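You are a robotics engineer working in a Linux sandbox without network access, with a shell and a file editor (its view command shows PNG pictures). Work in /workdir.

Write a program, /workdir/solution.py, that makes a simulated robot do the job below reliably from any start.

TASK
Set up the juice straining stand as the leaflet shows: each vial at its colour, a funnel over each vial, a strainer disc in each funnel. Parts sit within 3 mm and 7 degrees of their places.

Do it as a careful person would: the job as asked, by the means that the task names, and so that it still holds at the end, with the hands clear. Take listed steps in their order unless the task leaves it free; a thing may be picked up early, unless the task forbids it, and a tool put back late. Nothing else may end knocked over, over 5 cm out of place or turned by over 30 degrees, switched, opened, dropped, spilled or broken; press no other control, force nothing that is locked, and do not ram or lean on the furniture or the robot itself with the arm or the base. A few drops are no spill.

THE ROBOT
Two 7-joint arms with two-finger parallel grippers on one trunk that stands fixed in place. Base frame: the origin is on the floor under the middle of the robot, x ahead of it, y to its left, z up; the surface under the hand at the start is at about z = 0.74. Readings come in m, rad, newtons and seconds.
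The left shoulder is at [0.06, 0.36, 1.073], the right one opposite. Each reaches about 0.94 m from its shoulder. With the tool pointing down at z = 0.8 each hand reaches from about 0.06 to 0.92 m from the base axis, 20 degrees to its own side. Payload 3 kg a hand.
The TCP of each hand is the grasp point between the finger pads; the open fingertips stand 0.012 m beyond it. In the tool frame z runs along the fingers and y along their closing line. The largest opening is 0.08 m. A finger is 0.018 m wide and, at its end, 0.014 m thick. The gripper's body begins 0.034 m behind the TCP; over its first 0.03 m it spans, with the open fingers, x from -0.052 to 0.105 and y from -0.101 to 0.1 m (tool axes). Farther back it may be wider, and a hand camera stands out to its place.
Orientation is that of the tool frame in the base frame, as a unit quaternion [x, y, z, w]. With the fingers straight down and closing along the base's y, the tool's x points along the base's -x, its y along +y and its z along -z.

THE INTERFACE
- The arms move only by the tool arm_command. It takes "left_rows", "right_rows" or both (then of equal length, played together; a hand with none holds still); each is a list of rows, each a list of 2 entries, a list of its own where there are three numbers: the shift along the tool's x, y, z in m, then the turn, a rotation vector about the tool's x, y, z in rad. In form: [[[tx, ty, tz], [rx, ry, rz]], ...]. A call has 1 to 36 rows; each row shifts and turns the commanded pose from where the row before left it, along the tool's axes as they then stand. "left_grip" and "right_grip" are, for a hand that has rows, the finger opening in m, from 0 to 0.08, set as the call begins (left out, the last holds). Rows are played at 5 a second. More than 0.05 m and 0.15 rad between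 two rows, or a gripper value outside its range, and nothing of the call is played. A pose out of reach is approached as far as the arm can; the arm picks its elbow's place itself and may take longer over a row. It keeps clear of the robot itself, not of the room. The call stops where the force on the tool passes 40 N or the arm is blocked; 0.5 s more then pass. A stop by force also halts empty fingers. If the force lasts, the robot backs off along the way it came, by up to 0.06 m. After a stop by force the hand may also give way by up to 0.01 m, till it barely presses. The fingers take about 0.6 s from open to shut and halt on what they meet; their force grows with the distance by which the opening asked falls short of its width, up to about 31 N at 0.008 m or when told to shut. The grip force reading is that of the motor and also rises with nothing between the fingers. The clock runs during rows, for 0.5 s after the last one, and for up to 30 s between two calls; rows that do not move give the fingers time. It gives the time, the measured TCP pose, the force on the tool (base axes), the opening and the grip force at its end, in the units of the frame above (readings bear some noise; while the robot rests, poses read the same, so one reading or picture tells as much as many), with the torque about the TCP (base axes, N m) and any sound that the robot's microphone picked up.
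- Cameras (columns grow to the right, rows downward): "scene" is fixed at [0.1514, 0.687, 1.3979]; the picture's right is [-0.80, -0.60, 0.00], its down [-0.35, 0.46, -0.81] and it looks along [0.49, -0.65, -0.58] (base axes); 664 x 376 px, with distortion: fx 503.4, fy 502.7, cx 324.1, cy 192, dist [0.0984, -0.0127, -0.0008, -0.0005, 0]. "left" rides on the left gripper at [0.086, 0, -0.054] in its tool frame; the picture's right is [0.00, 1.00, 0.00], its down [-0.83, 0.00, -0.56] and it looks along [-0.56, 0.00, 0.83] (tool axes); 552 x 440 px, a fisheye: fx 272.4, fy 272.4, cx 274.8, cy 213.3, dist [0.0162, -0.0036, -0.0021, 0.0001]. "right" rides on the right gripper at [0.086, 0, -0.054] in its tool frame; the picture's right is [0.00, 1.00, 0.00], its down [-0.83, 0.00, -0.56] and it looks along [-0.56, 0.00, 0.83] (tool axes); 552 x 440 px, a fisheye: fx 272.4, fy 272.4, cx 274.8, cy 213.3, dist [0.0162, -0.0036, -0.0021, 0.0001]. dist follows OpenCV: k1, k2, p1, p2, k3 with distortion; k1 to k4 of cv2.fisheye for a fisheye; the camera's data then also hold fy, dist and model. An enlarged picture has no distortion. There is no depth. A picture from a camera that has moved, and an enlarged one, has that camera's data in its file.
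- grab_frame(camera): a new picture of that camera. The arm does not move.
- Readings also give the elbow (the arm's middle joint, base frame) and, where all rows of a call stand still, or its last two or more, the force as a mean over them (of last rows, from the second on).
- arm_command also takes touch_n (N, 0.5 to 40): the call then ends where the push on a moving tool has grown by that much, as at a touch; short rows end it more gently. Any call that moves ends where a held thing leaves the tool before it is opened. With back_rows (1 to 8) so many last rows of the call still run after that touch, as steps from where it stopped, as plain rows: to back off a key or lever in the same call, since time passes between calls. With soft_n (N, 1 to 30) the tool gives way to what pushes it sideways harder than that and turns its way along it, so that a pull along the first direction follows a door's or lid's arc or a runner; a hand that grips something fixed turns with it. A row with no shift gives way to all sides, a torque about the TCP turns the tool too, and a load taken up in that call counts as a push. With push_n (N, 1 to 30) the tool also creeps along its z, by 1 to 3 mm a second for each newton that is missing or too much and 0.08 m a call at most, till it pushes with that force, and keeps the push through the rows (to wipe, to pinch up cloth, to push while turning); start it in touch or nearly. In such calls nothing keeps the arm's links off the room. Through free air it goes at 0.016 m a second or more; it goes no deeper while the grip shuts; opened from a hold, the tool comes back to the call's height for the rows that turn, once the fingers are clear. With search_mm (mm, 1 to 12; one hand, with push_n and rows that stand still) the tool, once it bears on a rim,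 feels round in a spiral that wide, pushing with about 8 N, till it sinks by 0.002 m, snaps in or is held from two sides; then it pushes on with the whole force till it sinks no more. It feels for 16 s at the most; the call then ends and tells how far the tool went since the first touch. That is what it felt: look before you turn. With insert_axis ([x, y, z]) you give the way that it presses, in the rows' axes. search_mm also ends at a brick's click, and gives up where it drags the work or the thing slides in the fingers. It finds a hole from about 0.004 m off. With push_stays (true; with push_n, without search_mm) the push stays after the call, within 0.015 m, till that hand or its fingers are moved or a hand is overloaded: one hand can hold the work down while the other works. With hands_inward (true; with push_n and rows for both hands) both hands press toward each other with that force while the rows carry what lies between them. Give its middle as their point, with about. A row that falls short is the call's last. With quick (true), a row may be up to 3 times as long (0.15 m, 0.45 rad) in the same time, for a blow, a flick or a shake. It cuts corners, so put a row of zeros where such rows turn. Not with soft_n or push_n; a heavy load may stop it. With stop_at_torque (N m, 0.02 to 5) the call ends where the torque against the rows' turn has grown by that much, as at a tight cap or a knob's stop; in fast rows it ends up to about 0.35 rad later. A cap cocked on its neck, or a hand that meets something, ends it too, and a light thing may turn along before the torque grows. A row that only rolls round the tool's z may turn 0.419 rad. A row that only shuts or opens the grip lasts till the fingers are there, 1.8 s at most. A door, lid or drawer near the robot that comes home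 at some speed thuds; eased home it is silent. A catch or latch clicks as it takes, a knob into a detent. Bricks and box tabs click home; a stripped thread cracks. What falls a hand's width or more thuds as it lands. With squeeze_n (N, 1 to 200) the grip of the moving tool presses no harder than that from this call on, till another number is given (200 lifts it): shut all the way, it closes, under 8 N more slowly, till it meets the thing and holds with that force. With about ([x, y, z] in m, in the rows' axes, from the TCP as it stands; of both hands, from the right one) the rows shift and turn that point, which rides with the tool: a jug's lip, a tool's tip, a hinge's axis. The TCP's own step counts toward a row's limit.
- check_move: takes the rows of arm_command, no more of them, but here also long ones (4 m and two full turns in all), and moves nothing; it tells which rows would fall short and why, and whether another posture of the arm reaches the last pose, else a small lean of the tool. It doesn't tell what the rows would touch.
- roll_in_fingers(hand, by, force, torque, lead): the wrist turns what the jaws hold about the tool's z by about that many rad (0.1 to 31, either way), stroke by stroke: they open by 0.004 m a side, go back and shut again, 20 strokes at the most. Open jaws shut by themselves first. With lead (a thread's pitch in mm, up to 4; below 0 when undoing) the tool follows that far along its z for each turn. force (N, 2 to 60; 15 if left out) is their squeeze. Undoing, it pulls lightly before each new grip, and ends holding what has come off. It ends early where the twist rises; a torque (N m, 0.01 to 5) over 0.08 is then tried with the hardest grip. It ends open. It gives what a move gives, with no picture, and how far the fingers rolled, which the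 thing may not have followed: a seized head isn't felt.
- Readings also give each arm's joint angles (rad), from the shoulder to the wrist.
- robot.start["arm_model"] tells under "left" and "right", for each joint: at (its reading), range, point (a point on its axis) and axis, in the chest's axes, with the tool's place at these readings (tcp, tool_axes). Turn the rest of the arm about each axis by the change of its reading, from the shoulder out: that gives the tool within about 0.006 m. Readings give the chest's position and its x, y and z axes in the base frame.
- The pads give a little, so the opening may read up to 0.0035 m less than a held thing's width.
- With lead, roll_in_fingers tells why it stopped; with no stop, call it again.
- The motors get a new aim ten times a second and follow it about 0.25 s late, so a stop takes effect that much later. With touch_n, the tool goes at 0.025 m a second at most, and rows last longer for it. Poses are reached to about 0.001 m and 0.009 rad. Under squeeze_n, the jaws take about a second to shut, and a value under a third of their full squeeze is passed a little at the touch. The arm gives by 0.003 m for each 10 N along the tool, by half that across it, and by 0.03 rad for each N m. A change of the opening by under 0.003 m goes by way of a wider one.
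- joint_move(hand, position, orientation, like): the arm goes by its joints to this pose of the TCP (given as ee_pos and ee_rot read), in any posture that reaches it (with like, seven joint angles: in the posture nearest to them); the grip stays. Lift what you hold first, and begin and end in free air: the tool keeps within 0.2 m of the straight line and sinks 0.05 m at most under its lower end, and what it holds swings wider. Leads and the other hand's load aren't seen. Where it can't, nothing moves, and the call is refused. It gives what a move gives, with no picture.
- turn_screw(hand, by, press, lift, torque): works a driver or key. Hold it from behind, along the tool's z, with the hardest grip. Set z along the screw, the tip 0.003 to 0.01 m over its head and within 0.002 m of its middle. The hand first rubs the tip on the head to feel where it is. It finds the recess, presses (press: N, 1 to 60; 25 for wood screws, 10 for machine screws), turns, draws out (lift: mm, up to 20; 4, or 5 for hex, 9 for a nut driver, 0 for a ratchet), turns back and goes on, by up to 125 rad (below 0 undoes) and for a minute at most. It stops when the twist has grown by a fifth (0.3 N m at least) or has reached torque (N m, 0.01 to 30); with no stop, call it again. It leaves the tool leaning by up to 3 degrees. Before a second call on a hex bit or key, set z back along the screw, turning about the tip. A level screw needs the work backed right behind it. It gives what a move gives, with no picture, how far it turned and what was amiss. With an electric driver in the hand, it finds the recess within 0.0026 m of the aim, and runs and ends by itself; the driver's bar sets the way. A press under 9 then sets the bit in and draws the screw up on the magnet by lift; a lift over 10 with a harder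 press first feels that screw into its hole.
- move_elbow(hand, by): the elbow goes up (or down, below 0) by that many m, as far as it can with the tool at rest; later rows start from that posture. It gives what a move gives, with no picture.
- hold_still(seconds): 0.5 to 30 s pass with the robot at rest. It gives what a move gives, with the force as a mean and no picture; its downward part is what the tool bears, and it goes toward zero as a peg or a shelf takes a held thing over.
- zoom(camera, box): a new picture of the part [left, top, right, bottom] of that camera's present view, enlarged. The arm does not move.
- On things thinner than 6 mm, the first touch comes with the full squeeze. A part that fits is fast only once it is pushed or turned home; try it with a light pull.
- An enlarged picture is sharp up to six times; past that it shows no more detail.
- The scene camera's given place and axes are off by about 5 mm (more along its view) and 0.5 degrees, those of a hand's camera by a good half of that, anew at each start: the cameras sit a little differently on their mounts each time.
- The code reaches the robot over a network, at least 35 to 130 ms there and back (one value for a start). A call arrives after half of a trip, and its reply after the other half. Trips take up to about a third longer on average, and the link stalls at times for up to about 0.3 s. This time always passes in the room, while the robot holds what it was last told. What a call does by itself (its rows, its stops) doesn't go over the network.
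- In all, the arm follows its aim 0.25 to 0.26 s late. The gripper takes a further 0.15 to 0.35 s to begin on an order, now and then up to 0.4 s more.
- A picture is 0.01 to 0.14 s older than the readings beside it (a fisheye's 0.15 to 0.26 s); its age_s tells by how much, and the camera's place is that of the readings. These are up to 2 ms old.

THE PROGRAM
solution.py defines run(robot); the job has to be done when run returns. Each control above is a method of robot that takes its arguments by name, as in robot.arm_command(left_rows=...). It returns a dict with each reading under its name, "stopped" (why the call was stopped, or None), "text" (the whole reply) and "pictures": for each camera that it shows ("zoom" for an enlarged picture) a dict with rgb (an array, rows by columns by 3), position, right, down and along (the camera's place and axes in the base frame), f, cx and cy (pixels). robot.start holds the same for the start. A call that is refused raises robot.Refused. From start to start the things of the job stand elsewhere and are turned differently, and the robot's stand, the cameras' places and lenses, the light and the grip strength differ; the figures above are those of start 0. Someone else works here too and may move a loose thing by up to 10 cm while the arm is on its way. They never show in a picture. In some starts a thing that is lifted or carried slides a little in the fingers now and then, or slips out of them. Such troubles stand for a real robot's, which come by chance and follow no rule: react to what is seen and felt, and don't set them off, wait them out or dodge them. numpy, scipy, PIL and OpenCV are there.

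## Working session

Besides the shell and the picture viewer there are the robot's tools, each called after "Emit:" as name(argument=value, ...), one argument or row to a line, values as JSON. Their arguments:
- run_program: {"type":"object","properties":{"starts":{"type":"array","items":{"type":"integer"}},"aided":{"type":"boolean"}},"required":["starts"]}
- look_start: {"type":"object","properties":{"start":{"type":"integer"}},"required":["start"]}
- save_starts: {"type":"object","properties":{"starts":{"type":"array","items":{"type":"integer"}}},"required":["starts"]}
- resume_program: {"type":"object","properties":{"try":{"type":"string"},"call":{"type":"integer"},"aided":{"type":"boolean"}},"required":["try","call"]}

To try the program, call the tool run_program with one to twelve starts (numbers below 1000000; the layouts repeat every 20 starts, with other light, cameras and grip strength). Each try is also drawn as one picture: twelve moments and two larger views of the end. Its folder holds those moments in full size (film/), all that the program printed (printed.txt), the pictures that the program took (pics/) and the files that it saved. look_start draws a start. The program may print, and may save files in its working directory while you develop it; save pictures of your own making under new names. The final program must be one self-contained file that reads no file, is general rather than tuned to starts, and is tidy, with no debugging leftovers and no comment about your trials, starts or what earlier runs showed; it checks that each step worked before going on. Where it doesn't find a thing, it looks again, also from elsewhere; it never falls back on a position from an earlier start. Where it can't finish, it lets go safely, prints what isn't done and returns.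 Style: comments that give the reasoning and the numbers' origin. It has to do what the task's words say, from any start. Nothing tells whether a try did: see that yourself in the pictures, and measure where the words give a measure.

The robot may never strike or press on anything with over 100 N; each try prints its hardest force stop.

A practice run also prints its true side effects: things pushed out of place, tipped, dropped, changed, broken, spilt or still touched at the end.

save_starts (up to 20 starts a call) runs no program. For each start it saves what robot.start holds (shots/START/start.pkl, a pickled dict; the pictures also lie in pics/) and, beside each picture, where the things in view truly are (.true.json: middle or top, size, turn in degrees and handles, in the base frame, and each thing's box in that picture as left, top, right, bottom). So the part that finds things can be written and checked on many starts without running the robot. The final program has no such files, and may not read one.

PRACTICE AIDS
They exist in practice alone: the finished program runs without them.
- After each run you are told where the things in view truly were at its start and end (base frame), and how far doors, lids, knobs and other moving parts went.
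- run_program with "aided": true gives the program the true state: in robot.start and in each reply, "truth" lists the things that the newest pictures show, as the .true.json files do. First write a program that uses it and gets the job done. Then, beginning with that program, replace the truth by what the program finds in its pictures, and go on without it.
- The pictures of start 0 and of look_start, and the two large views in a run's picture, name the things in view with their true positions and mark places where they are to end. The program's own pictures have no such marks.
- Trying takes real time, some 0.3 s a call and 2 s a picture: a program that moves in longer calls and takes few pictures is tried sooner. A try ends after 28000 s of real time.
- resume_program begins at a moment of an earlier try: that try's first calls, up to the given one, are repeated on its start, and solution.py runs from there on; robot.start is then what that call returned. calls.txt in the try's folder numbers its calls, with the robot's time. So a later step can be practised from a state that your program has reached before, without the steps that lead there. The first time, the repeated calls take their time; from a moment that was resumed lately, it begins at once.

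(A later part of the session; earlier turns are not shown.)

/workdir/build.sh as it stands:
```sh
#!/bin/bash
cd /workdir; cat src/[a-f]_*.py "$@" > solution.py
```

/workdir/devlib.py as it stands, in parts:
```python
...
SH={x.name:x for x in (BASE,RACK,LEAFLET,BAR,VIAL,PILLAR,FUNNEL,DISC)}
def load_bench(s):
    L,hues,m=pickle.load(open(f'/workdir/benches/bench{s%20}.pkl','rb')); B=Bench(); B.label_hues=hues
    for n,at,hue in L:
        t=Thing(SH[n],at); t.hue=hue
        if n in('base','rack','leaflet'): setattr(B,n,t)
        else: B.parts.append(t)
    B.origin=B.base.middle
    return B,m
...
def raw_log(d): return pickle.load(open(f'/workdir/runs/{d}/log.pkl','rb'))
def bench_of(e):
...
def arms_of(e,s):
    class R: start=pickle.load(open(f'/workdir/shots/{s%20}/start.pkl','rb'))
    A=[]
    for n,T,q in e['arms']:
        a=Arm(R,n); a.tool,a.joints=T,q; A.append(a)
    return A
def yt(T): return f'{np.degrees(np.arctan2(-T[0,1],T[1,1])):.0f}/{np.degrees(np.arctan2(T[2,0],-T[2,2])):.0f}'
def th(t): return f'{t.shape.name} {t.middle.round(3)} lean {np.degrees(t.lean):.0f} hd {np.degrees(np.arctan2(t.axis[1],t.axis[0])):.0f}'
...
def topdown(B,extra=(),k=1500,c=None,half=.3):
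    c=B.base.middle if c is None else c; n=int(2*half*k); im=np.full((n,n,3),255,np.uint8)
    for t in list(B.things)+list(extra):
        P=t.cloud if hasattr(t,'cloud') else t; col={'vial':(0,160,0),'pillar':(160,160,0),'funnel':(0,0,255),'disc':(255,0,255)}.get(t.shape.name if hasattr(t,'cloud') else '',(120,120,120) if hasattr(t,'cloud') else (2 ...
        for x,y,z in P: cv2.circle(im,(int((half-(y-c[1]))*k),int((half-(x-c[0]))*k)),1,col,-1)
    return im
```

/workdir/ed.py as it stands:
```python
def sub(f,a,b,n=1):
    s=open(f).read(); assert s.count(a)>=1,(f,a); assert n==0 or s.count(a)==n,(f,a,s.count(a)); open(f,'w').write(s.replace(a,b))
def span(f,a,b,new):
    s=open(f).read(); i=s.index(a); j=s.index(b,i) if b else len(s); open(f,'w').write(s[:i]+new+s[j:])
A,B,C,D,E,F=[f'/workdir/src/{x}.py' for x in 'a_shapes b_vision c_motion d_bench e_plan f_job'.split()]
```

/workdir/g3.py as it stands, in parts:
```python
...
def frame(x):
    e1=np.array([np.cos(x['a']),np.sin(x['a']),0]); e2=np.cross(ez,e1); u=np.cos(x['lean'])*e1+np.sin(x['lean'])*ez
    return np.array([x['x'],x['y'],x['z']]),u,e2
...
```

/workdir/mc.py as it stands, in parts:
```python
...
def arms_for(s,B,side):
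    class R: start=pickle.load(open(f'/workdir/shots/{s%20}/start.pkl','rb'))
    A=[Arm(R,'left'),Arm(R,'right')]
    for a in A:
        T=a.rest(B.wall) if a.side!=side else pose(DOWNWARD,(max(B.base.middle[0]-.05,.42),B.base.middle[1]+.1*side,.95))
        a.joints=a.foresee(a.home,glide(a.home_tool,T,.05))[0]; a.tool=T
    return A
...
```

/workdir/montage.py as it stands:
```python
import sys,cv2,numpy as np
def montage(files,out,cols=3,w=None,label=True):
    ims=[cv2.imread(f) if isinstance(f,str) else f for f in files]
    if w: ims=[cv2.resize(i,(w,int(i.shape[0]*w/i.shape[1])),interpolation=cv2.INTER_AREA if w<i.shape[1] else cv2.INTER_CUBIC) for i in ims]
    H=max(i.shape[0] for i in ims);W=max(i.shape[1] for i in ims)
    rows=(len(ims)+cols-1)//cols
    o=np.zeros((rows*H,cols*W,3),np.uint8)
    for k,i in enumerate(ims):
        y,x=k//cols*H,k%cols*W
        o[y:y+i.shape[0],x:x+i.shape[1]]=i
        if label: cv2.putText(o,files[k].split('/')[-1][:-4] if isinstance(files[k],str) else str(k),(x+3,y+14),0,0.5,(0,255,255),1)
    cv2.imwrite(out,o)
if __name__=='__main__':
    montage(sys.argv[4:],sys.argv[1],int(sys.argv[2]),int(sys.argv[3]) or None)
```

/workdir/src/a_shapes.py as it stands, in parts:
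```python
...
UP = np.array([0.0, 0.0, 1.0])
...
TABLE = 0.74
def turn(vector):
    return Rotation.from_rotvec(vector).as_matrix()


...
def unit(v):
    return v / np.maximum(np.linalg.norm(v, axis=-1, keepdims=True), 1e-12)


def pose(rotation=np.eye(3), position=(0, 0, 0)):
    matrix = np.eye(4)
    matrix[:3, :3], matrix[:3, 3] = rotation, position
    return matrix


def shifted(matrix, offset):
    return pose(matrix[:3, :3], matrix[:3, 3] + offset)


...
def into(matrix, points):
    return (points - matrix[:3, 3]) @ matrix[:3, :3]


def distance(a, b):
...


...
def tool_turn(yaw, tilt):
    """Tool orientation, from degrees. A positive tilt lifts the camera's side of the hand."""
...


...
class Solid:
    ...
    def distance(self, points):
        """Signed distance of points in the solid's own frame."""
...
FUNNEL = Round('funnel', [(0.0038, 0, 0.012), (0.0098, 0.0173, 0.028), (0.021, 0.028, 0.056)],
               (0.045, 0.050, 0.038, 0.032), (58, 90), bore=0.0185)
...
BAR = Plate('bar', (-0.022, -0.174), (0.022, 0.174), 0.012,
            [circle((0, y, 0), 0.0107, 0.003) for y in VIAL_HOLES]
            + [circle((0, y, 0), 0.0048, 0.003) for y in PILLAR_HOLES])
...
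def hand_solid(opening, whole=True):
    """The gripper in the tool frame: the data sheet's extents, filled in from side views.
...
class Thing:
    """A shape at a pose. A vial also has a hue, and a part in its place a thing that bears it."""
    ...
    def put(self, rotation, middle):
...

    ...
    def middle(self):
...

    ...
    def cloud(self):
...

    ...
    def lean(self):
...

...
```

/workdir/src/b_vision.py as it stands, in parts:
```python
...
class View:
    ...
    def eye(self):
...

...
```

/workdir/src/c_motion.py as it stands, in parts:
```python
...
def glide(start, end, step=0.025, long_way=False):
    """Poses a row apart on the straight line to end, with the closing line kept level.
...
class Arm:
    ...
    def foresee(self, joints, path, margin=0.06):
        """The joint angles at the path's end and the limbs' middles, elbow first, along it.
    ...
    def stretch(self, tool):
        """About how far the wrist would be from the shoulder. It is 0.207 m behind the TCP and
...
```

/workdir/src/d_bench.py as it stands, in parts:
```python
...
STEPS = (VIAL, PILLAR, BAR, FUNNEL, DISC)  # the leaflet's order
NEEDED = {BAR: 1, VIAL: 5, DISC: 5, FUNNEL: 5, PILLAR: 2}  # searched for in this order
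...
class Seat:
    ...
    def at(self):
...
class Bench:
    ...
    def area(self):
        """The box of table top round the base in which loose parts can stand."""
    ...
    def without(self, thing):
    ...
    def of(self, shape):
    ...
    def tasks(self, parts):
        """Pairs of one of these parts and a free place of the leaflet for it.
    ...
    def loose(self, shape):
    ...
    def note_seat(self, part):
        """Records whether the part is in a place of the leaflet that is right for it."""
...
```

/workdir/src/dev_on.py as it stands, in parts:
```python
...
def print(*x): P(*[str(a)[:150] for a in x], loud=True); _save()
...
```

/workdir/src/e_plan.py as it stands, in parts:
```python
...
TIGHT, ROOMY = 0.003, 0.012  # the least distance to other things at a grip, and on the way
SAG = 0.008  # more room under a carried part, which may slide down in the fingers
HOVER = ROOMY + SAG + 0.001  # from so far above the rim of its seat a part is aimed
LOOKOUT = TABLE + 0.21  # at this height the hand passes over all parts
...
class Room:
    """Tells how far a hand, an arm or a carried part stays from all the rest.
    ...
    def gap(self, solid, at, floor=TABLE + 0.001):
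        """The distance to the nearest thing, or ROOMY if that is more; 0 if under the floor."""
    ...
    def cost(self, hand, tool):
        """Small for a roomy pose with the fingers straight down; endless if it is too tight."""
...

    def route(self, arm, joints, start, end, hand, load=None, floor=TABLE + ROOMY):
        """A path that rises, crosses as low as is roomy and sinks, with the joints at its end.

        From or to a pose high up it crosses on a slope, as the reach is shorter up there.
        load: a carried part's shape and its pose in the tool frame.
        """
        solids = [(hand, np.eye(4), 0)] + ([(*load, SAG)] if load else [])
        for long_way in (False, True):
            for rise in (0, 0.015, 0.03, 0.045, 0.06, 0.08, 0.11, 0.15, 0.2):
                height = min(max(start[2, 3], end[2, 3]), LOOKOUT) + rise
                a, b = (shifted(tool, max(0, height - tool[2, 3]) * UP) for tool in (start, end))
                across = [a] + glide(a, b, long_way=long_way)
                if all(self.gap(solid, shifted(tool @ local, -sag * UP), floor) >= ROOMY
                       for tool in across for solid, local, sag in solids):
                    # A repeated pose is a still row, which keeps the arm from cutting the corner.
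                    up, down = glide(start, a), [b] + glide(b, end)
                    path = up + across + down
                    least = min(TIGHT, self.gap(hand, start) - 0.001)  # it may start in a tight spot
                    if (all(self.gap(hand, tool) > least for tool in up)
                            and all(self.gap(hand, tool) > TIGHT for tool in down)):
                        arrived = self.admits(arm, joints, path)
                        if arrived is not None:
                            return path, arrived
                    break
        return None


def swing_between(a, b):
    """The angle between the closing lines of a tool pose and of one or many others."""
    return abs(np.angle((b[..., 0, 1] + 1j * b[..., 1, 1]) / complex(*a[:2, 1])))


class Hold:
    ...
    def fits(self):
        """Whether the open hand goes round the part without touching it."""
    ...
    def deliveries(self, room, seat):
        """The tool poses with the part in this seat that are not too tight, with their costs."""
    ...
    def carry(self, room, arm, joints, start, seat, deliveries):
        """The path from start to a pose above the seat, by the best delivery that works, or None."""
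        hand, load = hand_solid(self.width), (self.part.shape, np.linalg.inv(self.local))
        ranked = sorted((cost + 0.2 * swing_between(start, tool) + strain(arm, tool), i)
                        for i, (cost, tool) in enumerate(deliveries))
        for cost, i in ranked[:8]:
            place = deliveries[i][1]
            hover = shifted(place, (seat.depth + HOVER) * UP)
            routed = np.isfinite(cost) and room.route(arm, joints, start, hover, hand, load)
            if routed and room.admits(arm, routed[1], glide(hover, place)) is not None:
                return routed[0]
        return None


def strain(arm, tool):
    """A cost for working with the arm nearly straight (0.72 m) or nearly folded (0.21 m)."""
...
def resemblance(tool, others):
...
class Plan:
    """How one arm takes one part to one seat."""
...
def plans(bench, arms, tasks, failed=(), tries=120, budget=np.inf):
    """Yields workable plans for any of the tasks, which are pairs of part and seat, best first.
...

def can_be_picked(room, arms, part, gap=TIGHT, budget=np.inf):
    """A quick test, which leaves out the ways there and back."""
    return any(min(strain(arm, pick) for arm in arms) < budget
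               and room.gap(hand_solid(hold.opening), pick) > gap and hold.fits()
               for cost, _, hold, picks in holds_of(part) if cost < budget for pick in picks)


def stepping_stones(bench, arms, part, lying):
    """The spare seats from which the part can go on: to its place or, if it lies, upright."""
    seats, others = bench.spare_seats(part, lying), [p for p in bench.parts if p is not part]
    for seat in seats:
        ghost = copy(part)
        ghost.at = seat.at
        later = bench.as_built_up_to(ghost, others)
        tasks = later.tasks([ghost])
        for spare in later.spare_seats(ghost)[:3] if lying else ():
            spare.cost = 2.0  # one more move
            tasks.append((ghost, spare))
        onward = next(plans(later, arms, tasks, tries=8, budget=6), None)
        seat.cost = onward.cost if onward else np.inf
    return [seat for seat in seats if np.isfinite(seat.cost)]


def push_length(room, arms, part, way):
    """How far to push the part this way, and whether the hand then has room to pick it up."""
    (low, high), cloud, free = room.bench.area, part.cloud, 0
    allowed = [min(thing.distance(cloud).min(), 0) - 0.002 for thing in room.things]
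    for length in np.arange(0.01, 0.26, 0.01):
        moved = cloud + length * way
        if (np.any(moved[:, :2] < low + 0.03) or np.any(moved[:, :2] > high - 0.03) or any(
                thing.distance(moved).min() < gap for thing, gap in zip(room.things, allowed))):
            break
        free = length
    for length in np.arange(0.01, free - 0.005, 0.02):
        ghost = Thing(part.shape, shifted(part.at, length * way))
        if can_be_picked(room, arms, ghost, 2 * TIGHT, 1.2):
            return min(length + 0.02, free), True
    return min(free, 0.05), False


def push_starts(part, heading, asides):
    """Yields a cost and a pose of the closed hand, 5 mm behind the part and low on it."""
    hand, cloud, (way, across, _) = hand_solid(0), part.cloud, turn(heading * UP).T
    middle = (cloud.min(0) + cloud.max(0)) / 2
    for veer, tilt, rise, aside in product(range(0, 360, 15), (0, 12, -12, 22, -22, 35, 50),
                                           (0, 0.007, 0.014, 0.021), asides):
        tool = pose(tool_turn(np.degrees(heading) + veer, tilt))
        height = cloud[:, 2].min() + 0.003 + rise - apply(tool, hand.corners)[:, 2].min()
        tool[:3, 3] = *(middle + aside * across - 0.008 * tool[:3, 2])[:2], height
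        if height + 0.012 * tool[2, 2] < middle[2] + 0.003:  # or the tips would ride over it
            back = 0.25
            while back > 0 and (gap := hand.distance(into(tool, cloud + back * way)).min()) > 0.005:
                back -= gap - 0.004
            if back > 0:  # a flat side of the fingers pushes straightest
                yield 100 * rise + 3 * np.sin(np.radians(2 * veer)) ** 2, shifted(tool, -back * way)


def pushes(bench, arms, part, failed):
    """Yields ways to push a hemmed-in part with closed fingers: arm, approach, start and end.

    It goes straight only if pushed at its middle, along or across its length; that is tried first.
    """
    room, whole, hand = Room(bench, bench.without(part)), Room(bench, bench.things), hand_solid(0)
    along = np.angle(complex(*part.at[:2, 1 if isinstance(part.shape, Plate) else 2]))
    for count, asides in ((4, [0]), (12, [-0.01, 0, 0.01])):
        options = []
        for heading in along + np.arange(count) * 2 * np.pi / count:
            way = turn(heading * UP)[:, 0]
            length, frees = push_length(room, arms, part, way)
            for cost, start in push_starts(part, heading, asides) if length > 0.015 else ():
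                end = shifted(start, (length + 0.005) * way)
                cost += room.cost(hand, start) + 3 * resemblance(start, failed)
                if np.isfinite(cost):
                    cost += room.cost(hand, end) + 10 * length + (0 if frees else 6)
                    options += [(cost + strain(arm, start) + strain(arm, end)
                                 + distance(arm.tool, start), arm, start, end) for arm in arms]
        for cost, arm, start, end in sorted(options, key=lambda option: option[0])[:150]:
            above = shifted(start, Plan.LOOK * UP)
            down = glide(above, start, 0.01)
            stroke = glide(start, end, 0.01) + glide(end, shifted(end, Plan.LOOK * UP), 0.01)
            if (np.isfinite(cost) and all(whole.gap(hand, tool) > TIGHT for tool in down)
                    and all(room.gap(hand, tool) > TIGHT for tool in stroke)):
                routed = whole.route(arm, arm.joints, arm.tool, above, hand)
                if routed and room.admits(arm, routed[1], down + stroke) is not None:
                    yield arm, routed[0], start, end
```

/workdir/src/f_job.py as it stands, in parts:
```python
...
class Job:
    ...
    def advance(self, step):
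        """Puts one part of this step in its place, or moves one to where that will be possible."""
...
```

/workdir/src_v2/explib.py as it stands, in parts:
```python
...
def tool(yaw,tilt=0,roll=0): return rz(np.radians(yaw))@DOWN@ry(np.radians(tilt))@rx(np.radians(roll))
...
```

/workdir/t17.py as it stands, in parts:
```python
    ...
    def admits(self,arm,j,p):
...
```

```bash
cd /workdir; awk '$1>370 && $1<500' runs/014_start51/dbg.txt | grep -vE 'centre' | cut -c1-170 | head -30; echo; awk '$1>370 && $1<600' runs/014_start56/dbg.txt | grep -vE 'centre' | cut -c1-170 | head -40;  awk '$1>870 && $1<960' runs/014_start56/dbg.txt | grep -E 'plan|refit|admit|Tak' | cut -c1-170; grep -E 'admit funnel' runs/014_start5[01]/dbg.txt | head -20
```

```text
 396.6 plan funnel [ 0.717 -0.412  0.761] lean 89 hd -91 right gap 12 89/0>-38/32 to [ 0.54  -0.26   0.743] draw (0.0 0.0 2.0) 37s
 406.6   feel 6 (0.2 0.5 -0.3) 5mr F [0.1, -0.3, -0.6] w 0.0543 
 415.9   held view 48 sc 0.82 slip (-0.8 -0.4 -0.7) [ 0.  -0.2 -0.1] w 0.0414
 418.2   feel 4 (-0.9 -0.0 -0.5) 5mr F [0.0, 0.3, 0.3] w 0.0414 
 421.9   feel 3 (0.4 0.9 9.7) 3mr F [0.2, 0.5, -0.1] w 0.0414 stopped in row 10 (right hand)
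 425.2 refit funnel [ 0.519 -0.246  0.758] lean 60 hd 151 (1.8 3.1 -0.0) sc 0.64 sh 1.00 True [49] 
 425.2 placed funnel (2.5 3.8 0.7) view 49
 425.2 aside funnel [ 0.717 -0.412  0.761] lean 89 hd -91 -> funnel [ 0.519 -0.246  0.758] lean 60 hd 151 True
 435.5 plan funnel [ 0.519 -0.246  0.758] lean 60 hd 151 left gap 12 -29/-20>-91/40 to [0.661 0.161 0.808] draw (0.0 0.0 2.0) 11s
 444.8 refit funnel [ 0.523 -0.24   0.758] lean 61 hd 167 (4.3 6.2 -0.0) sc 0.44 sh 1.00 True [50] 
 444.8 Taking stock: a funnel is not where it was.
 467.3 refit leaflet [0.865 0.05  0.743] lean 60 hd 169 (2.2 1.2 0.0) sc 0.83 sh 0.26 True [51, 52, 53] 
 467.3 refit disc [ 0.601 -0.275  0.763] lean 0 hd -53 (-2.4 0.7 0.0) sc 0.76 sh 1.00 True [51, 52, 53] 
 467.3 refit funnel [ 0.823 -0.271  0.768] lean 0 hd -95 (1.6 2.1 0.0) sc 0.67 sh 1.00 True [53] 
 467.3 refit funnel [ 0.52  -0.246  0.758] lean 60 hd 145 (-3.7 -6.6 -0.0) sc 0.66 sh 1.00 True [51, 52, 53] 
 467.3 found; lack [] base [0.6595 0.0507 0.761 ] rack True leaflet True real 1076
 467.3 plan funnel [ 0.52  -0.246  0.758] lean 60 hd 145 left gap 10 -35/-20>-90/40 to [0.66  0.163 0.808] draw (0.0 0.0 2.0) 5s
 481.1 refit disc [ 0.603 -0.275  0.763] lean 0 hd -52 (2.2 -0.7 0.0) sc 0.64 sh 0.89 True [54] 
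 485.2   feel 6 (-0.2 0.8 1.4) 4mr F [0.5, 0.3, 0.3] w 0.054 
 494.3   held view 55 sc 0.83 slip (-0.4 0.7 0.2) [ 0.2 -0.9  0.4] w 0.0418
 496.7   feel 4 (-0.8 0.9 0.6) 5mr F [0.9, -0.1, -0.8] w 0.0418 

 370.8 placed bar (-0.1 -0.1 0.0) view 46
 370.8 no plan for ['funnel [ 0.65  -0.375  0.761] lean 90 hd -92'] 3s
 370.8 aside? funnel [ 0.65  -0.375  0.761] lean 90 hd -92
 370.8 no plan for ['funnel [ 0.65  -0.375  0.761] lean 90 hd -92'] 2s
 406.4 plan funnel [ 0.65  -0.375  0.761] lean 90 hd -92 right gap 12 88/-10>-0/22 to [ 0.702 -0.381  0.743] draw (0.0 0.0 2.0) 24s
 412.4 refit disc [ 0.559 -0.32   0.763] lean 0 hd 13 (-2.1 1.5 0.0) sc 0.77 sh 0.98 True [47] 
 412.4 refit disc [ 0.492 -0.371  0.762] lean 0 hd 43 (-2.9 1.1 0.0) sc 0.73 sh 1.00 True [47] 
 412.4 refit funnel [ 0.609 -0.217  0.778] lean 0 hd 77 (-1.2 1.7 0.0) sc 0.64 sh 0.75 True [47] 
 416.2   feel 6 (0.9 -0.5 0.8) 5mr F [-0.6, 0.6, -0.1] w 0.054 
 423.8   held view 48 sc 0.88 slip (0.6 0.7 -0.9) [-0.1 -0.5  0.1] w 0.0414
 425.9   feel 4 (-0.8 0.2 -0.8) 5mr F [-0.6, 0.3, -0.4] w 0.0414 
 431.8   feel 3 (1.0 -0.4 10.0) 4mr F [0.3, -0.5, 0.1] w 0.0414 stopped in row 10 (right hand)
 434.7 refit funnel [ 0.678 -0.381  0.758] lean 58 hd 180 (0.0 0.0 0.0) sc 0.28 sh 1.00 False [49] 
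 434.7 Taking stock: the funnel did not stay in its place.
 458.5 refit leaflet [0.772 0.128 0.743] lean 60 hd -179 (1.7 6.8 -0.0) sc 0.74 sh 0.27 True [50, 51, 52] 
 458.5 refit disc [ 0.561 -0.322  0.763] lean 0 hd 4 (1.7 -1.9 0.0) sc 0.72 sh 1.00 True [50, 51, 52] 
 458.5 refit disc [ 0.495 -0.372  0.762] lean 0 hd 17 (2.6 -0.9 0.0) sc 0.75 sh 1.00 True [50, 51, 52] 
 458.5 refit funnel [ 0.61  -0.22   0.778] lean 0 hd 52 (0.9 -2.4 0.0) sc 0.77 sh 1.00 True [50, 51, 52] 
 458.5 suspects (True,) 24s views [50, 51, 52] 
 497.0 identify funnel [ 0.678 -0.377  0.758] lean 58 hd 170 -> funnel [ 0.678 -0.377  0.758] lean 58 hd 170 0.77 [53, 54, 55] 8s
 497.0 admit funnel [ 0.678 -0.377  0.758] lean 58 hd 170 True  
 497.0 found; lack [] base [0.6084 0.0992 0.761 ] rack True leaflet True real 1181
 497.0 plan funnel [ 0.678 -0.377  0.758] lean 58 hd 170 right gap 11 170/30>60/-28 to [0.608 0.211 0.808] draw (0.0 0.0 2.0) 4s
 517.4   feel 6 (-0.4 0.7 0.3) 3mr F [-0.1, 0.3, -0.1] w 0.0543 
 520.2 Taking stock: there is no free way for the funnel.
 535.5   held view 57 sc 0.72 slip (-0.3 0.6 1.0) [ 0.2  0.1 -0.1] w 0.0419
 537.8   feel 4 (-1.0 -1.5 -0.4) 8mr F [-0.3, 0.3, -1.0] w 0.0419 
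 546.5   feel 3 (1.0 0.2 4.5) 2mr F [-0.3, 0.1, 0.9] w 0.0419 stopped in row 23 (right hand)
 549.7 placed funnel (-0.3 1.2 0.0) view 58
 565.8 refit leaflet [0.771 0.126 0.743] lean 60 hd -179 (-0.4 -2.2 0.0) sc 0.80 sh 0.28 True [59, 60, 61] 
 565.8 refit funnel [ 0.758 -0.162  0.768] lean 0 hd -115 (-1.2 -2.2 0.0) sc 0.82 sh 1.00 True [60, 61] 
 565.8 found; lack [] base [0.6085 0.1009 0.761 ] rack True leaflet True real 1289
 571.9 plan funnel [ 0.61  -0.273  0.778] lean 0 hd 34 right gap 12 60/-10>60/-10 to [0.608 0.213 0.808] draw (0.0 0.0 0.0) 14s
 582.8   feel 6 (1.1 0.5 -1.0) 3mr F [-0.2, 0.5, 1.1] w 0.0539 
 591.3   held view 63 sc 0.74 slip (0.3 0.6 -0.5) [ 0.2 -0.4 -0. ] w 0.0416
 593.6   feel 4 (-0.5 1.6 0.2) 5mr F [-0.4, -0.2, -0.2] w 0.0416 
 873.5 refit disc [0.607 0.155 0.862] lean 0 hd 55 (-0.0 0.6 -0.0) sc 0.50 sh 0.31 True [89] placed
 882.0 plan disc [ 0.495 -0.374  0.763] lean 0 hd 15 right gap 12 0/0>0/0 to [0.609 0.098 0.84 ] draw (0.0 0.0 0.0) 11s
 887.2 refit disc [ 0.506 -0.225  0.763] lean 0 hd -62 (2.0 2.3 -0.0) sc 0.71 sh 1.00 True [90] 
 887.2 refit disc [ 0.56  -0.322  0.763] lean 0 hd -40 (-1.7 1.1 -0.0) sc 0.57 sh 0.80 True [90] 
 887.2 refit disc [ 0.495 -0.374  0.763] lean 0 hd 15 (0.0 0.0 0.0) sc 0.02 sh 1.00 False [90] 
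 887.2 Taking stock: a disc is not where it was.
 910.0 refit leaflet [0.774 0.128 0.743] lean 60 hd -179 (2.5 2.6 0.0) sc 0.88 sh 0.19 True [91, 92, 93] 
 910.0 admit disc [ 0.526 -0.452  0.763] lean 0 hd 49 True  
 910.0 plan disc [ 0.505 -0.226  0.763] lean 0 hd -74 right gap 12 -90/0>-105/-0 to [0.609 0.098 0.84 ] draw (0.0 0.0 0.0) 9s
 951.7 refit funnel [0.61  0.101 0.836] lean 0 hd 55 (1.6 1.8 -0.0) sc 0.76 sh 0.60 True [96] placed
 958.5 plan disc [ 0.56  -0.322  0.763] lean 0 hd -34 right gap 12 -105/0>-120/-0 to [0.609 0.043 0.84 ] draw (0.0 0.0 0.0) 4s
runs/014_start50/dbg.txt:  38.4 admit funnel [ 0.66  -0.275  0.778] lean 0 hd 29 True  
runs/014_start50/dbg.txt:  38.4 admit funnel [ 0.66  -0.219  0.778] lean 0 hd 22 True  
runs/014_start50/dbg.txt:  38.4 admit funnel [ 0.66  -0.164  0.778] lean 0 hd 23 True  
runs/014_start50/dbg.txt:  38.4 admit funnel [ 0.852 -0.093  0.768] lean 0 hd -108 True  
runs/014_start50/dbg.txt:  38.4 admit funnel [ 0.84  -0.188  0.768] lean 0 hd -104 True  
runs/014_start50/dbg.txt: 624.0 admit funnel [ 0.88  -0.159  0.761] lean 90 hd 114 True  
runs/014_start50/dbg.txt: 724.6 admit funnel [ 0.858 -0.113  0.761] lean 90 hd 114 True  
runs/014_start50/dbg.txt: 812.3 admit funnel [ 0.881 -0.149  0.76 ] lean 74 hd 121 True  
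runs/014_start50/dbg.txt: 928.6 admit funnel [ 0.909 -0.162  0.761] lean 90 hd 169 True  
runs/014_start51/dbg.txt:  39.6 admit funnel [ 0.66  -0.27   0.778] lean 0 hd -10 True  
runs/014_start51/dbg.txt:  39.6 admit funnel [ 0.661 -0.214  0.778] lean 0 hd -15 True  
runs/014_start51/dbg.txt:  39.6 admit funnel [ 0.63  -0.402  0.768] lean 0 hd 107 True  
runs/014_start51/dbg.txt:  39.6 admit funnel [ 0.822 -0.274  0.768] lean 0 hd -98 True  
runs/014_start51/dbg.txt:  84.1 admit funnel [ 0.717 -0.412  0.761] lean 89 hd -91 True  
```

```bash
cd /workdir; export OMP_NUM_THREADS=1 OPENBLAS_NUM_THREADS=1; ./build.sh; cat mc.py; cat > t33.py <<'EOF'
from devlib import *
def state(d,t):
    L=raw_log(d); e=next(e for e in L if e['t']>t); return e
L=raw_log('014_start60'); e=next(e for e in L if e['t']>426); B=bench_of(e); A=arms_of(e,60)
bar=B.of(BAR)[0]; print(th(bar), 'leaflet',B.leaflet.at[:3,3],np.degrees(np.arctan2(B.leaflet.at[1,1],B.leaflet.at[0,1])))
room=Room(B,B.without(bar)); hand=hand_solid(0)
for h in (180,):
    way=turn(np.radians(h)*UP)[:,0]; print(push_length(room,A,bar,way))
    rows=[]
    for c,st in push_starts(bar,np.radians(h),[0]):
        rows.append((min(strain(a,st) for a in A),room.gap(hand,st),yt(st),st[:3,3],min(a.stretch(st) for a in A)))
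    print(len(rows),sum(np.isfinite(r[0]) for r in rows),sum(r[1]>TIGHT for r in rows))
    for r in sorted([r for r in rows if r[1]>TIGHT],key=lambda r:r[4])[:6]: print(r)
cv2.imwrite('view/a.png',topdown(B,k=900,half=.45))
EOF
python t33.py
```

```text
from devlib import *
def arms_for(s,B,side):
    class R: start=pickle.load(open(f'/workdir/shots/{s%20}/start.pkl','rb'))
    A=[Arm(R,'left'),Arm(R,'right')]
    for a in A:
        T=a.rest(B.wall) if a.side!=side else pose(DOWNWARD,(max(B.base.middle[0]-.05,.42),B.base.middle[1]+.1*side,.95))
        a.joints=a.foresee(a.home,glide(a.home_tool,T,.05))[0]; a.tool=T
    return A
def scene(seed,shape):
    rng=np.random.default_rng(seed); s=int(rng.integers(20)); B,_=load_bench(s)
    for sh in STEPS[:STEPS.index(shape)+1]:
        n=NEEDED[sh] if sh is not shape else int(rng.integers(NEEDED[sh]))
        for _ in range(n):
            T=B.tasks(B.loose(sh)); T.sort(key=lambda t:-t[0].lean.round(0)); p,seat=T[0 if T[0][0].lean>.3 else rng.integers(len(T))]; p.at=seat.at; B.note_seat(p)
    part=B.loose(shape)[0]; src=part.middle; dst=B.tasks([part])[0][1].at[:3,3]; B.parts.remove(part)
    for p in B.loose(BAR):
        if abs(into(B.base.at,p.middle)[0])<.125: p.at=B.base.at@pose(position=(-.14,0,-.009))
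    while True:
        u=rng.uniform(0,1.3); P=src+min(u,1)*(dst-src)+rng.normal(0,.06,3)
        lean=rng.choice({VIAL:[90]*19+[180],PILLAR:[90],FUNNEL:[58]*5+[90]*4+[180],DISC:[104]}[shape])
        part.put(turn(rng.uniform(0,7)*UP)@turn([0,np.radians(lean),0]),P); part.at=shifted(part.at,(TABLE-part.cloud[:,2].min())*UP)
        if B.base.distance(np.r_[part.middle[:2],.75][None])[0]<-.005: part.at=shifted(part.at,.0212*UP)
        if min(t.distance(part.cloud).min() for t in B.things)>0 and part.cloud[:,0].min()>B.area[0][0]+.01: break
    B.parts.append(part)
    return s,B,part,arms_for(s,B,1 if shape in(VIAL,PILLAR) else -1)
def rescue(B,A,part):
    if P:=next(plans(B,A,B.tasks([part])),None): return 'direct',P
    for lying in (False,True):
        seats=stepping_stones(B,A,part,lying) if can_be_picked(Room(B,B.without(part)),A,part) else []
        if P:=next(plans(B,A,[(part,x) for x in seats]),None): return ('lay' if lying else 'spare'),P
    if P:=next(pushes(B,A,part,[]),None): return 'push',P
    return f'NONE seats {len(seats)}',None
if __name__=='__main__':
    shape=SH[sys.argv[1]]
    for seed in range(int(sys.argv[2]),int(sys.argv[3])):
        s,B,part,A=scene(seed,shape); t=time.time(); r,P=rescue(B,A,part)
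        o='' if P is None else f'{P[0].name} {yt(P[2])} {(P[3]-P[2])[:2,3]}' if r=='push' else f'{P.arm.name} {yt(P.pick)}>{yt(P.path[-1])} g{P.gap*1e3:.0f}'
        print(seed,f'L{s}',len(B.placed(shape)),into(B.base.at,part.middle),th(part).split('lean')[1],r,o,f'{time.time()-t:.0f}s',flush=True)
bar [0.871 0.267 0.752] lean 0 hd 128 leaflet [0.946 0.064 0.743] 90.98531548343895
(np.float64(0.06999999999999999), True)
144 9 19
(np.float64(0.922353139678049), 0.012, '180/35', array([0.905, 0.267, 0.758]), np.float64(0.6880196090071038))
(np.float64(1.0373491999567808), 0.012, '165/35', array([0.908, 0.268, 0.758]), np.float64(0.6909251705926642))
(np.float64(1.197680304481741), 0.012, '-165/35', array([0.908, 0.266, 0.758]), np.float64(0.6947192905765814))
(np.float64(1.3992652711960312), 0.012, '150/35', array([0.912, 0.269, 0.758]), np.float64(0.6991452718143224))
(np.float64(1.7844303784949058), np.float64(0.011588250956766277), '-150/35', array([0.91 , 0.265, 0.758]), np.float64(0.7067912864544266))
(np.float64(2.0282567656776243), np.float64(0.011536968828274295), '135/35', array([0.913, 0.27 , 0.758]), np.float64(0.7112084399084411))
```

```bash
cd /workdir; export OMP_NUM_THREADS=1 OPENBLAS_NUM_THREADS=1; cat >> t33.py <<'EOF'
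whole=Room(B,B.things)
for c,st in push_starts(bar,np.pi,[0]):
    if np.isfinite(strain(A[0],st)) and room.gap(hand,st)>TIGHT:
        above=shifted(st,.05*UP); r=whole.route(A[0],A[0].joints,A[0].tool,above,hand)
        print(yt(st),round(c,2),round(room.cost(hand,st),2),[round(room.gap(hand,shifted(st,l*way))*1e3) for l in (.03,.05,.075)],min(whole.gap(hand,t) for t in glide(above,st,.01)),whole.gap(hand,above),bool(r))
for p in islice(pushes(B,A,bar,[]),8): print(p[0].name,yt(p[2]),(p[3]-p[2])[:3,3])
EOF
python t33.py | tail -18
```

```text
(np.float64(1.197680304481741), 0.012, '-165/35', array([0.908, 0.266, 0.758]), np.float64(0.6947192905765814))
(np.float64(1.3992652711960312), 0.012, '150/35', array([0.912, 0.269, 0.758]), np.float64(0.6991452718143224))
(np.float64(1.7844303784949058), np.float64(0.011588250956766277), '-150/35', array([0.91 , 0.265, 0.758]), np.float64(0.7067912864544266))
(np.float64(2.0282567656776243), np.float64(0.011536968828274295), '135/35', array([0.913, 0.27 , 0.758]), np.float64(0.7112084399084411))
180/35 0.0 0.6 [12, 10, -11] 0.004286896266592883 0.012 False
-165/35 0.75 0.6 [12, 12, 0] 0.004284799935942456 0.012 False
-150/35 2.25 0.61 [12, 12, 3] 0.004196445919073092 0.012 False
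135/35 3.0 0.61 [12, 12, 10] 0.0048758976379122574 0.012 False
150/35 2.25 0.6 [12, 8, -3] 0.004933504923935709 0.012 False
165/35 0.75 0.6 [11, -5, -22] 0.004293369105949924 0.012 False
left 0/-22 [ 0.    -0.055  0.   ]
left -180/22 [0.055 0.    0.   ]
left 0/-22 [0.055 0.    0.   ]
left 15/-22 [ 0.    -0.055  0.   ]
left -15/-22 [ 0.    -0.055  0.   ]
left 0/-12 [ 0.    -0.055  0.   ]
left 15/-12 [ 0.    -0.055  0.   ]
left -15/-12 [0.055 0.    0.   ]
```

```bash
cd /workdir; export OMP_NUM_THREADS=1 OPENBLAS_NUM_THREADS=1; cat t17.py | head -40; cat > t34.py <<'EOF'
from devlib import *
L=raw_log('014_start60'); e=next(e for e in L if e['t']>426); B=bench_of(e); A=arms_of(e,60); a=A[0]
bar=B.of(BAR)[0]; whole=Room(B,B.things); hand=hand_solid(0)
print(a.tool[:3,3],yt(a.tool),a.joints,a.limits)
T=pose(tool_turn(180,35),(.905,.267,.808))
for st,q in ((a.tool,a.joints),(a.home_tool,a.home)):
  for lw in (False,True):
    for h in (.81,.9,.95):
        a0,b0=shifted(st,max(0,h-st[2,3])*UP),shifted(T,(h-T[2,3])*UP)
        path=glide(st,a0)+glide(a0,b0,long_way=lw)+glide(b0,T)
        r=a.foresee(q,path,-5); 
        print(lw,h,min(whole.gap(hand,t) for t in path).__round__(3),r and r[0], whole.admits(a,q,path) is not None)
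EOF
python t34.py
```

```text
from devlib import *
import solution as S, collections
def why(B,A,tasks,tries=120,show=1):
    C=collections.Counter(); w=Plan.works; r=Room.route; ad=Room.admits; wo=Plan.way_out; ca=Hold.carry; st={}
    def admits(self,arm,j,p):
        x=ad(self,arm,j,p)
        if x is None: st['adm']='ik' if not arm.foresee(j,p) else 'limb'
        return x
    def route(self,*a,**k):
        st['adm']='geo'; x=r(self,*a,**k)
        if not x: st.setdefault('f',[]).append(('carry ' if len(a)>5 else 'approach ')+st['adm'])
        return x
    def works(self,room):
        st.clear(); x=w(self,room)
        C['ok' if x else 'down' if self.gap<=TIGHT else 'way_out' if self.draw is None else self.arm.name+' '+str(sorted(set(st.get('f',['adm '+st.get('adm','')]))))]+=1
        return x
    Plan.works,Room.route,Room.admits=works,route,admits
    t=time.time(); P=list(islice(plans(B,A,tasks,tries=tries),show))
    Plan.works,Room.route,Room.admits=w,r,ad
    print('  ',dict(C),f'{time.time()-t:.0f}s',[f'{p.arm.name} {yt(p.pick)}>{yt(p.path[-1])} gap {p.gap*1e3:.0f} {p.seat.at[:3,3]}' for p in P])
    return P
if __name__=='__main__':
  ims=[]
  for s,sh in ((53,BAR),(41,VIAL),(46,FUNNEL),(49,PILLAR),(43,VIAL),(54,VIAL),(38,VIAL)):
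    e=raw_log(f'013_start{s}')[-1]; B=bench_of(e); A=arms_of(e,s); ims.append(topdown(B,k=700))
    for p in B.loose(sh):
        print(s,th(p),'base',B.base.middle,[a.tool[:3,3] for a in A])
        why(B,A,[(p,x) for x in B.free(B.seats(sh)) if B.suits(p,x)]); why(B,A,[(p,x) for x in B.spare_seats(p)])
  montage([i[...,::-1] for i in ims],'view/a.png',4,420)
[0.867 0.457 0.805] 0/-22 [-0.215  1.047  0.122  1.264 -0.106  0.459 -0.084] [[-2.862 -1.728 -2.862  0.105 -2.862 -0.576 -3.648]
 [ 2.862  1.728  2.862  3.037  2.862  3.124  2.077]]
False 0.81 0.012 None False
False 0.9 0.012 None False
False 0.95 0.012 None False
True 0.81 0.012 None False
True 0.9 0.012 None False
True 0.95 0.012 None False
False 0.81 0.012 [ 0.432  1.226 -0.451  1.123  0.724  0.301  2.9  ] False
False 0.9 0.012 [ 0.401  1.21  -0.401  1.132  0.637  0.282  2.941] False
False 0.95 0.012 [ 0.381  1.201 -0.37   1.138  0.581  0.271  2.97 ] False
True 0.81 0.012 [-0.118  1.19   0.312  1.112 -0.821  0.326 -2.516] True
True 0.9 0.012 [-0.095  1.182  0.275  1.118 -0.764  0.311 -2.541] True
True 0.95 0.012 [-0.08   1.177  0.251  1.123 -0.727  0.302 -2.558] True
```

```bash
cd /workdir; cp -r src src_v3; cat > e3.py <<'EOF'
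from ed import *
span(E,'    def route(self','\n\ndef swing_between','''    def route(self, arm, joints, start, end, hand, load=None, floor=TABLE + ROOMY):
        """A path that rises, crosses as low as is roomy and sinks, with the joints at its end.

        From or to a pose high up it crosses on a slope, as the reach is shorter up there. Far
        out the hand cannot turn, so then it may have to draw back 0.12 m for that.
        load: a carried part's shape and its pose in the tool frame.
        """
        solids = [(hand, np.eye(4), 0)] + ([(*load, SAG)] if load else [])
        backs = [0.12 * (arm.stretch(tool) > 0.65) * unit((arm.points[0] - tool[:3, 3]) * [1, 1, 0])
                 for tool in (start, end)]
        for draw_back, long_way in product((False, True)[:1 + np.any(backs)], (False, True)):
            for rise in (0, 0.015, 0.03, 0.045, 0.06, 0.08, 0.11, 0.15, 0.2):
                height = min(max(start[2, 3], end[2, 3]), LOOKOUT) + rise
                a, b = (shifted(tool, max(0, height - tool[2, 3]) * UP) for tool in (start, end))
                near_a, near_b = map(shifted, (a, b), draw_back * np.array(backs))
                # A repeated pose is a still row, which keeps the arm from cutting the corner.
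                across = glide(a, near_a) + glide(near_a, near_b, long_way=long_way) + glide(near_b, b)
                if all(self.gap(solid, shifted(tool @ local, -sag * UP), floor) >= ROOMY
                       for tool in across for solid, local, sag in solids):
                    up, down = glide(start, a), glide(b, end)
                    path = up + across + down
                    least = min(TIGHT, self.gap(hand, start) - 0.001)  # it may start in a tight spot
                    if (all(self.gap(hand, tool) > least for tool in up)
                            and all(self.gap(hand, tool) > TIGHT for tool in down)):
                        arrived = self.admits(arm, joints, path)
                        if arrived is not None:
                            return path, arrived
                    break
        return None
''')
span(E,'def can_be_picked','def stepping_stones','''def can_be_picked(room, arms, part):
    """A quick test, which leaves out the ways there and back."""
    return any(np.isfinite(min(strain(arm, pick) for arm in arms))
               and room.gap(hand_solid(hold.opening), pick) > TIGHT and hold.fits()
               for _, _, hold, picks in holds_of(part) for pick in picks)


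''')
span(E,'def push_length','def push_starts','''def hindrance(room, arms, part):
    """By how far the part's good grips are out of easy reach, plus 0.02 m if the hand lacks room."""
    picks = [(max(0, min(abs(arm.stretch(pick) - 0.47) for arm in arms) - 0.215), hold, pick)
             for cost, _, hold, picks in holds_of(part) if cost < 1.2 and hold.fits()
             for pick in picks]
    least = min((excess for excess, _, _ in picks), default=0) + 0.02
    for excess, hold, pick in picks:
        if excess < least and room.gap(hand_solid(hold.opening), pick) > 2 * TIGHT:
            least = excess
    return least


def push_lengths(room, arms, part, way):
    """The lengths by which the part can be pushed this way, each with the hindrance that is left.

    It may stop short, so what is left 0.02 m earlier counts half.
    """
    (low, high), cloud = room.bench.area, part.cloud
    allowed = [min(thing.distance(cloud).min(), 0) - 0.002 for thing in room.things]
    left, lengths = [hindrance(room, arms, part)] * 2, []
    for length in np.arange(0.01, 0.26, 0.01):
        moved = cloud + length * way
        if (np.any(moved[:, :2] < np.minimum(low + 0.03, cloud.min(0)[:2]) - 0.001)
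                or np.any(moved[:, :2] > np.maximum(high - 0.03, cloud.max(0)[:2]) + 0.001)
                or any(thing.distance(moved).min() < gap for thing, gap in zip(room.things, allowed))):
            break
        left.append(hindrance(room, arms, Thing(part.shape, shifted(part.at, length * way))))
        # A round part also turns and rolls, so even a push that promises nothing may help.
        if length > 0.015 and (left[-1] <= max(0, left[0] - 0.005) or part.shape is not BAR):
            lengths.append((length, (left[-1] + left[-3]) / 2))
            if not lengths[-1][1]:
                break
    return lengths


''')
span(E,'def pushes(',None,'''def pushes(bench, arms, part, failed):
    """Yields ways to push a part to where it is easier to pick up: arm, approach, start and end.

    It goes straight only if pushed at its middle, along or across its length; other pushes cost more.
    """
    room, whole, hand = Room(bench, bench.without(part)), Room(bench, bench.things), hand_solid(0)
    along, options = np.angle(complex(*part.at[:2, 1 if isinstance(part.shape, Plate) else 2])), []
    for hour in range(12):
        heading = along + hour * np.pi / 6
        way = turn(heading * UP)[:, 0]
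        lengths = push_lengths(room, arms, part, way)
        for cost, start in push_starts(part, heading) if lengths else ():
            cost += 3 * resemblance(start, failed) + (2 if hour % 3 else 0)
            for arm in arms:
                if np.isfinite(strain(arm, start)) and np.isfinite(extra := room.cost(hand, start)):
                    extra += cost + strain(arm, start) / 2 + distance(arm.tool, start)
                    ends = [shifted(start, (length + 0.005) * way) for length, _ in lengths]
                    options += [(extra + strain(arm, end) / 2 + 10 * length + 250 * left, arm, start, end)
                                for end, (length, left) in zip(ends, lengths)]
    tries = 100
    for cost, arm, start, end in sorted(options, key=lambda option: option[0]):
        above = shifted(start, Plan.LOOK * UP)
        down = glide(above, start, 0.01)
        stroke = glide(start, end, 0.01) + glide(end, shifted(end, Plan.LOOK * UP), 0.01)
        if (tries and np.isfinite(cost) and room.gap(hand, end) > TIGHT
                and all(whole.gap(hand, tool) > TIGHT for tool in down)
                and all(room.gap(hand, tool) > TIGHT for tool in stroke)):
            routed, tries = whole.route(arm, arm.joints, arm.tool, above, hand), tries - 1
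            if routed and room.admits(arm, routed[1], down + stroke) is not None:
                yield arm, routed[0], start, end
''')
sub(E,'def push_starts(part, heading, asides):','def push_starts(part, heading):')
sub(E,"(0, 0.007, 0.014, 0.021), asides):","(0, 0.007, 0.014, 0.021), (0, -0.01, 0.01)):")
sub(E,"                yield 100 * rise + 3 * np.sin(np.radians(2 * veer)) ** 2, shifted(tool, -back * way)",
"""                cost = 100 * (rise + abs(aside)) + 3 * np.sin(np.radians(2 * veer)) ** 2
                yield cost, shifted(tool, -back * way)""")
EOF
python e3.py; ./build.sh; cat > mv.py <<'EOF'
"""Kinematic Monte-Carlo of 'someone moved the next part'."""
from devlib import *
from mc import arms_for
class Dry(Job):
    def __init__(s,B,n,side): s.bench=B; s.n=n; s.side=side; s.arms=arms_for(n,B,side); s.arm=s.hold=s.scene=None; s.failed=[]; s.refuted=[]; s.log=[]
    def choose(s,tasks): return next(plans(s.bench,s.arms,tasks),None)
    def pick(s,plan): s.plan=plan
    def place(s,seat):
        p=s.plan.hold.part; p.at=seat.at; s.bench.note_seat(p); s.log.append('seat' if p.bearer else 'lay' if p.lean>.3 else 'spare'); s.arms=arms_for(s.n,s.bench,s.plan.arm.side)
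    def push(s,part):
        P=next(pushes(s.bench,s.arms,part,[]),None)
        if P:
            d=(P[3]-P[2])[:3,3]; part.at=shifted(part.at,d-.005*unit(d)); s.log.append(f'push{(d[:2]*1e3).round()}{yt(P[2])}'); s.arms=arms_for(s.n,s.bench,P[0].side)
        return bool(P)
def scene(seed,shape,topple):
    rng=np.random.default_rng(seed); s=seed%20; B,_=load_bench(s)
    for sh in STEPS[:STEPS.index(shape)+1]:
        n=NEEDED[sh] if sh is not shape else int(rng.integers(NEEDED[sh]))
        for _ in range(n):
            T=B.tasks(B.loose(sh)); T.sort(key=lambda t:-t[0].lean.round(0)); p,seat=T[0 if T[0][0].lean>.3 else rng.integers(len(T))]; p.at=seat.at; B.note_seat(p)
    L=[p for p in B.loose(shape) if p.cloud[:,2].min()<TABLE+.003]
    if not L: return None
    part=L[rng.integers(len(L))]; at=part.at
    if shape is BAR and s in(7,10,17,18): at=B.base.at@pose(position=(-.14,.05,-.009))
    for _ in range(200):
        a=rng.uniform(0,2*np.pi); part.at=shifted(at,rng.uniform(.06,.1)*np.array([np.cos(a),np.sin(a),0]))
        if topple:
            part.put(turn(rng.uniform(0,7)*UP)@turn([0,np.radians(rng.choice(shape.leans)),0]),part.middle); part.at=shifted(part.at,(TABLE-part.cloud[:,2].min())*UP)
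        if min(t.distance(part.cloud).min() for t in B.without(part))>.008 and part.cloud[:,0].min()>B.area[0][0]+.005 and part.cloud[:,1].min()>B.area[0][1] and into(B.leaflet.at,part.middle)[2]>0 or 0: return s,B,part
    return None
if __name__=='__main__':
    shape=SH[sys.argv[1]]; topple=int(sys.argv[2])
    for seed in (range(int(sys.argv[3]),int(sys.argv[4])) if len(sys.argv)==5 else map(int,sys.argv[4:])):
        r=scene(seed,shape,topple)
        if not r: continue
        s,B,part=r; J=Dry(B,s,1 if part.middle[1]>B.base.middle[1] else -1); t=time.time(); o=f'{seed} L{s} {th(part)}'
        try:
            for _ in range(10):
                if not B.loose(shape) or part.bearer: break
                J.advance(shape)
        except Trouble as e: pass
        print('ok  ' if part.bearer else 'FAIL',o,' '.join(J.log),f'{time.time()-t:.0f}s',flush=True)
EOF
export OMP_NUM_THREADS=1 OPENBLAS_NUM_THREADS=1; cat > t33.py <<'EOF'
from mv import *
for d,t,sh in (('014_start60',404,BAR),('014_start50',600,FUNNEL)):
    L=raw_log(d); e=next(e for e in L if e['t']>t+25); B=bench_of(e); n=int(d[-2:]); J=Dry(B,n,1 if sh is BAR else -1)
    part=B.loose(sh)[0]; t0=time.time(); print(th(part))
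    for _ in range(6):
        if not part.bearer: J.advance(sh); print(J.log[-1],th(part),f'{time.time()-t0:.0f}s',flush=True)
EOF
python t33.py
```

```text
bar [0.871 0.267 0.752] lean 0 hd 128
push[-65.  -1.]-165/35 bar [0.811 0.266 0.752] lean 0 hd 128 28s
seat bar [0.709 0.05  0.836] lean 0 hd 37 29s
Still running in the background as job /tmp/bash_jobs.1000/2c54c29b029c (pid 5999).
```

```bash
cd /workdir; cat /tmp/bash_jobs.1000/2c54c29b029c/stdout | tail -5; kill -- -$(cat /tmp/bash_jobs.1000/2c54c29b029c/pid); export OMP_NUM_THREADS=1 OPENBLAS_NUM_THREADS=1; cat > t35.py <<'EOF'
from mv import *
import cProfile,pstats
L=raw_log('014_start50'); e=next(e for e in L if e['t']>625); B=bench_of(e); J=Dry(B,50,-1); A=J.arms
part=B.loose(FUNNEL)[0]; print(th(part)); room=Room(B,B.without(part))
t=time.time(); print(hindrance(room,A,part),time.time()-t)
t=time.time(); print(len(list(push_starts(part,0.))),time.time()-t)
t=time.time(); print(can_be_picked(room,A,part),time.time()-t)
t=time.time(); print(len(stepping_stones(B,A,part,False)),time.time()-t)
EOF
timeout 300 python t35.py
```

```text
bar [0.871 0.267 0.752] lean 0 hd 128
push[-65.  -1.]-165/35 bar [0.811 0.266 0.752] lean 0 hd 128 28s
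seat bar [0.709 0.05  0.836] lean 0 hd 37 29s
funnel [ 0.88  -0.159  0.761] lean 90 hd 114
0.03906253019355496 0.22347640991210938
1440 2.5401418209075928
True 0.022249460220336914
5 2.968522071838379
```

```bash
cd /workdir; cat > e4.py <<'EOF'
from ed import *
span(E,'def push_lengths','def push_starts','''def push_lengths(room, arms, part, way):
    """Useful lengths of a push this way, each with the hindrance that is left after it.

    The part may stop short, so what is left 0.02 m earlier counts half.
    """
    (low, high), cloud = room.bench.area, part.cloud
    low, high = np.minimum(low + 0.03, cloud.min(0)[:2]), np.maximum(high - 0.03, cloud.max(0)[:2])
    allowed = [min(thing.distance(cloud).min(), 0) - 0.002 for thing in room.things]
    left, lengths = [hindrance(room, arms, part)] * 2, []
    to_beat = left[0] - 0.002
    for length in np.arange(1, 26) / 100:
        moved = cloud + length * way
        if (np.any(moved[:, :2] < low - 0.001) or np.any(moved[:, :2] > high + 0.001) or any(
                thing.distance(moved).min() < gap for thing, gap in zip(room.things, allowed))):
            break
        left.append(hindrance(room, arms, Thing(part.shape, shifted(part.at, length * way))))
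        remains = (left[-1] + left[-3]) / 2
        # A round part also turns and rolls, so even a push that promises nothing may help.
        if remains < to_beat or length == 0.03 and part.shape is not BAR:
            lengths.append((length, remains))
            to_beat = min(to_beat, remains - 0.002)
        if length >= 0.03 and not remains:
            break
    return lengths


''')
span(E,'def pushes(',None,'''def pushes(bench, arms, part, failed):
    """Yields ways to push a part to where it is easier to pick up: arm, approach, start and end.

    It goes straight only if pushed at its middle, along or across its length; other pushes cost more.
    """
    room, whole, hand = Room(bench, bench.without(part)), Room(bench, bench.things), hand_solid(0)
    along, options = np.angle(complex(*part.at[:2, 1 if isinstance(part.shape, Plate) else 2])), []
    for hour in range(12):
        heading = along + hour * np.pi / 6
        way = turn(heading * UP)[:, 0]
        lengths, starts = push_lengths(room, arms, part, way), []
        for cost, start in push_starts(part, heading) if lengths else ():
            cost += room.cost(hand, start) + 3 * resemblance(start, failed) + 2 * (hour % 3 > 0)
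            starts += [(cost + strain(arm, start) / 2 + distance(arm.tool, start), arm, start)
                       for arm in arms]
        for (cost, arm, start), (length, left) in product(cheapest(starts, 40), lengths):
            end = shifted(start, (length + 0.005) * way)
            cost += (room.cost(hand, end) + strain(arm, end)) / 2 + 10 * length + 250 * left
            options.append((cost, arm, start, end))
    for _, arm, start, end in cheapest(options, 200):
        above = shifted(start, Plan.LOOK * UP)
        down = glide(above, start, 0.01)
        stroke = glide(start, end, 0.01) + glide(end, shifted(end, Plan.LOOK * UP), 0.01)
        if (all(whole.gap(hand, tool) > TIGHT for tool in down)
                and all(room.gap(hand, tool) > TIGHT for tool in stroke)):
            routed = whole.route(arm, arm.joints, arm.tool, above, hand)
            if routed and room.admits(arm, routed[1], down + stroke) is not None:
                yield arm, routed[0], start, end
''')
sub(E,'''        ranked = sorted((cost + 0.2 * swing_between(start, tool) + strain(arm, tool), i)
                        for i, (cost, tool) in enumerate(deliveries))
        for cost, i in ranked[:8]:
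            place = deliveries[i][1]
            hover = shifted(place, (seat.depth + HOVER) * UP)
            routed = np.isfinite(cost) and room.route(arm, joints, start, hover, hand, load)
''','''        for _, place in cheapest([(cost + 0.2 * swing_between(start, tool) + strain(arm, tool), tool)
                                  for cost, tool in deliveries], 8):
            hover = shifted(place, (seat.depth + HOVER) * UP)
            routed = room.route(arm, joints, start, hover, hand, load)
''')
sub(E,'''def swing_between(a, b):''','''def cheapest(options, count):
    """So many of the options, which are tuples that begin with a cost, if that is finite."""
    return sorted((option for option in options if np.isfinite(option[0])),
                  key=lambda option: option[0])[:count]


def swing_between(a, b):''')
EOF
python e4.py; ./build.sh; export OMP_NUM_THREADS=1 OPENBLAS_NUM_THREADS=1; timeout 560 python t33.py
```

```text
bar [0.871 0.267 0.752] lean 0 hd 128
push[-65.  -1.]-165/35 bar [0.811 0.266 0.752] lean 0 hd 128 29s
seat bar [0.709 0.05  0.836] lean 0 hd 37 29s
funnel [ 0.88  -0.159  0.761] lean 90 hd 114
push[ -18. -184.]174/35 funnel [ 0.863 -0.338  0.761] lean 90 hd 114 493s
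seat funnel [ 0.658 -0.012  0.836] lean 0 hd -38 495s
```

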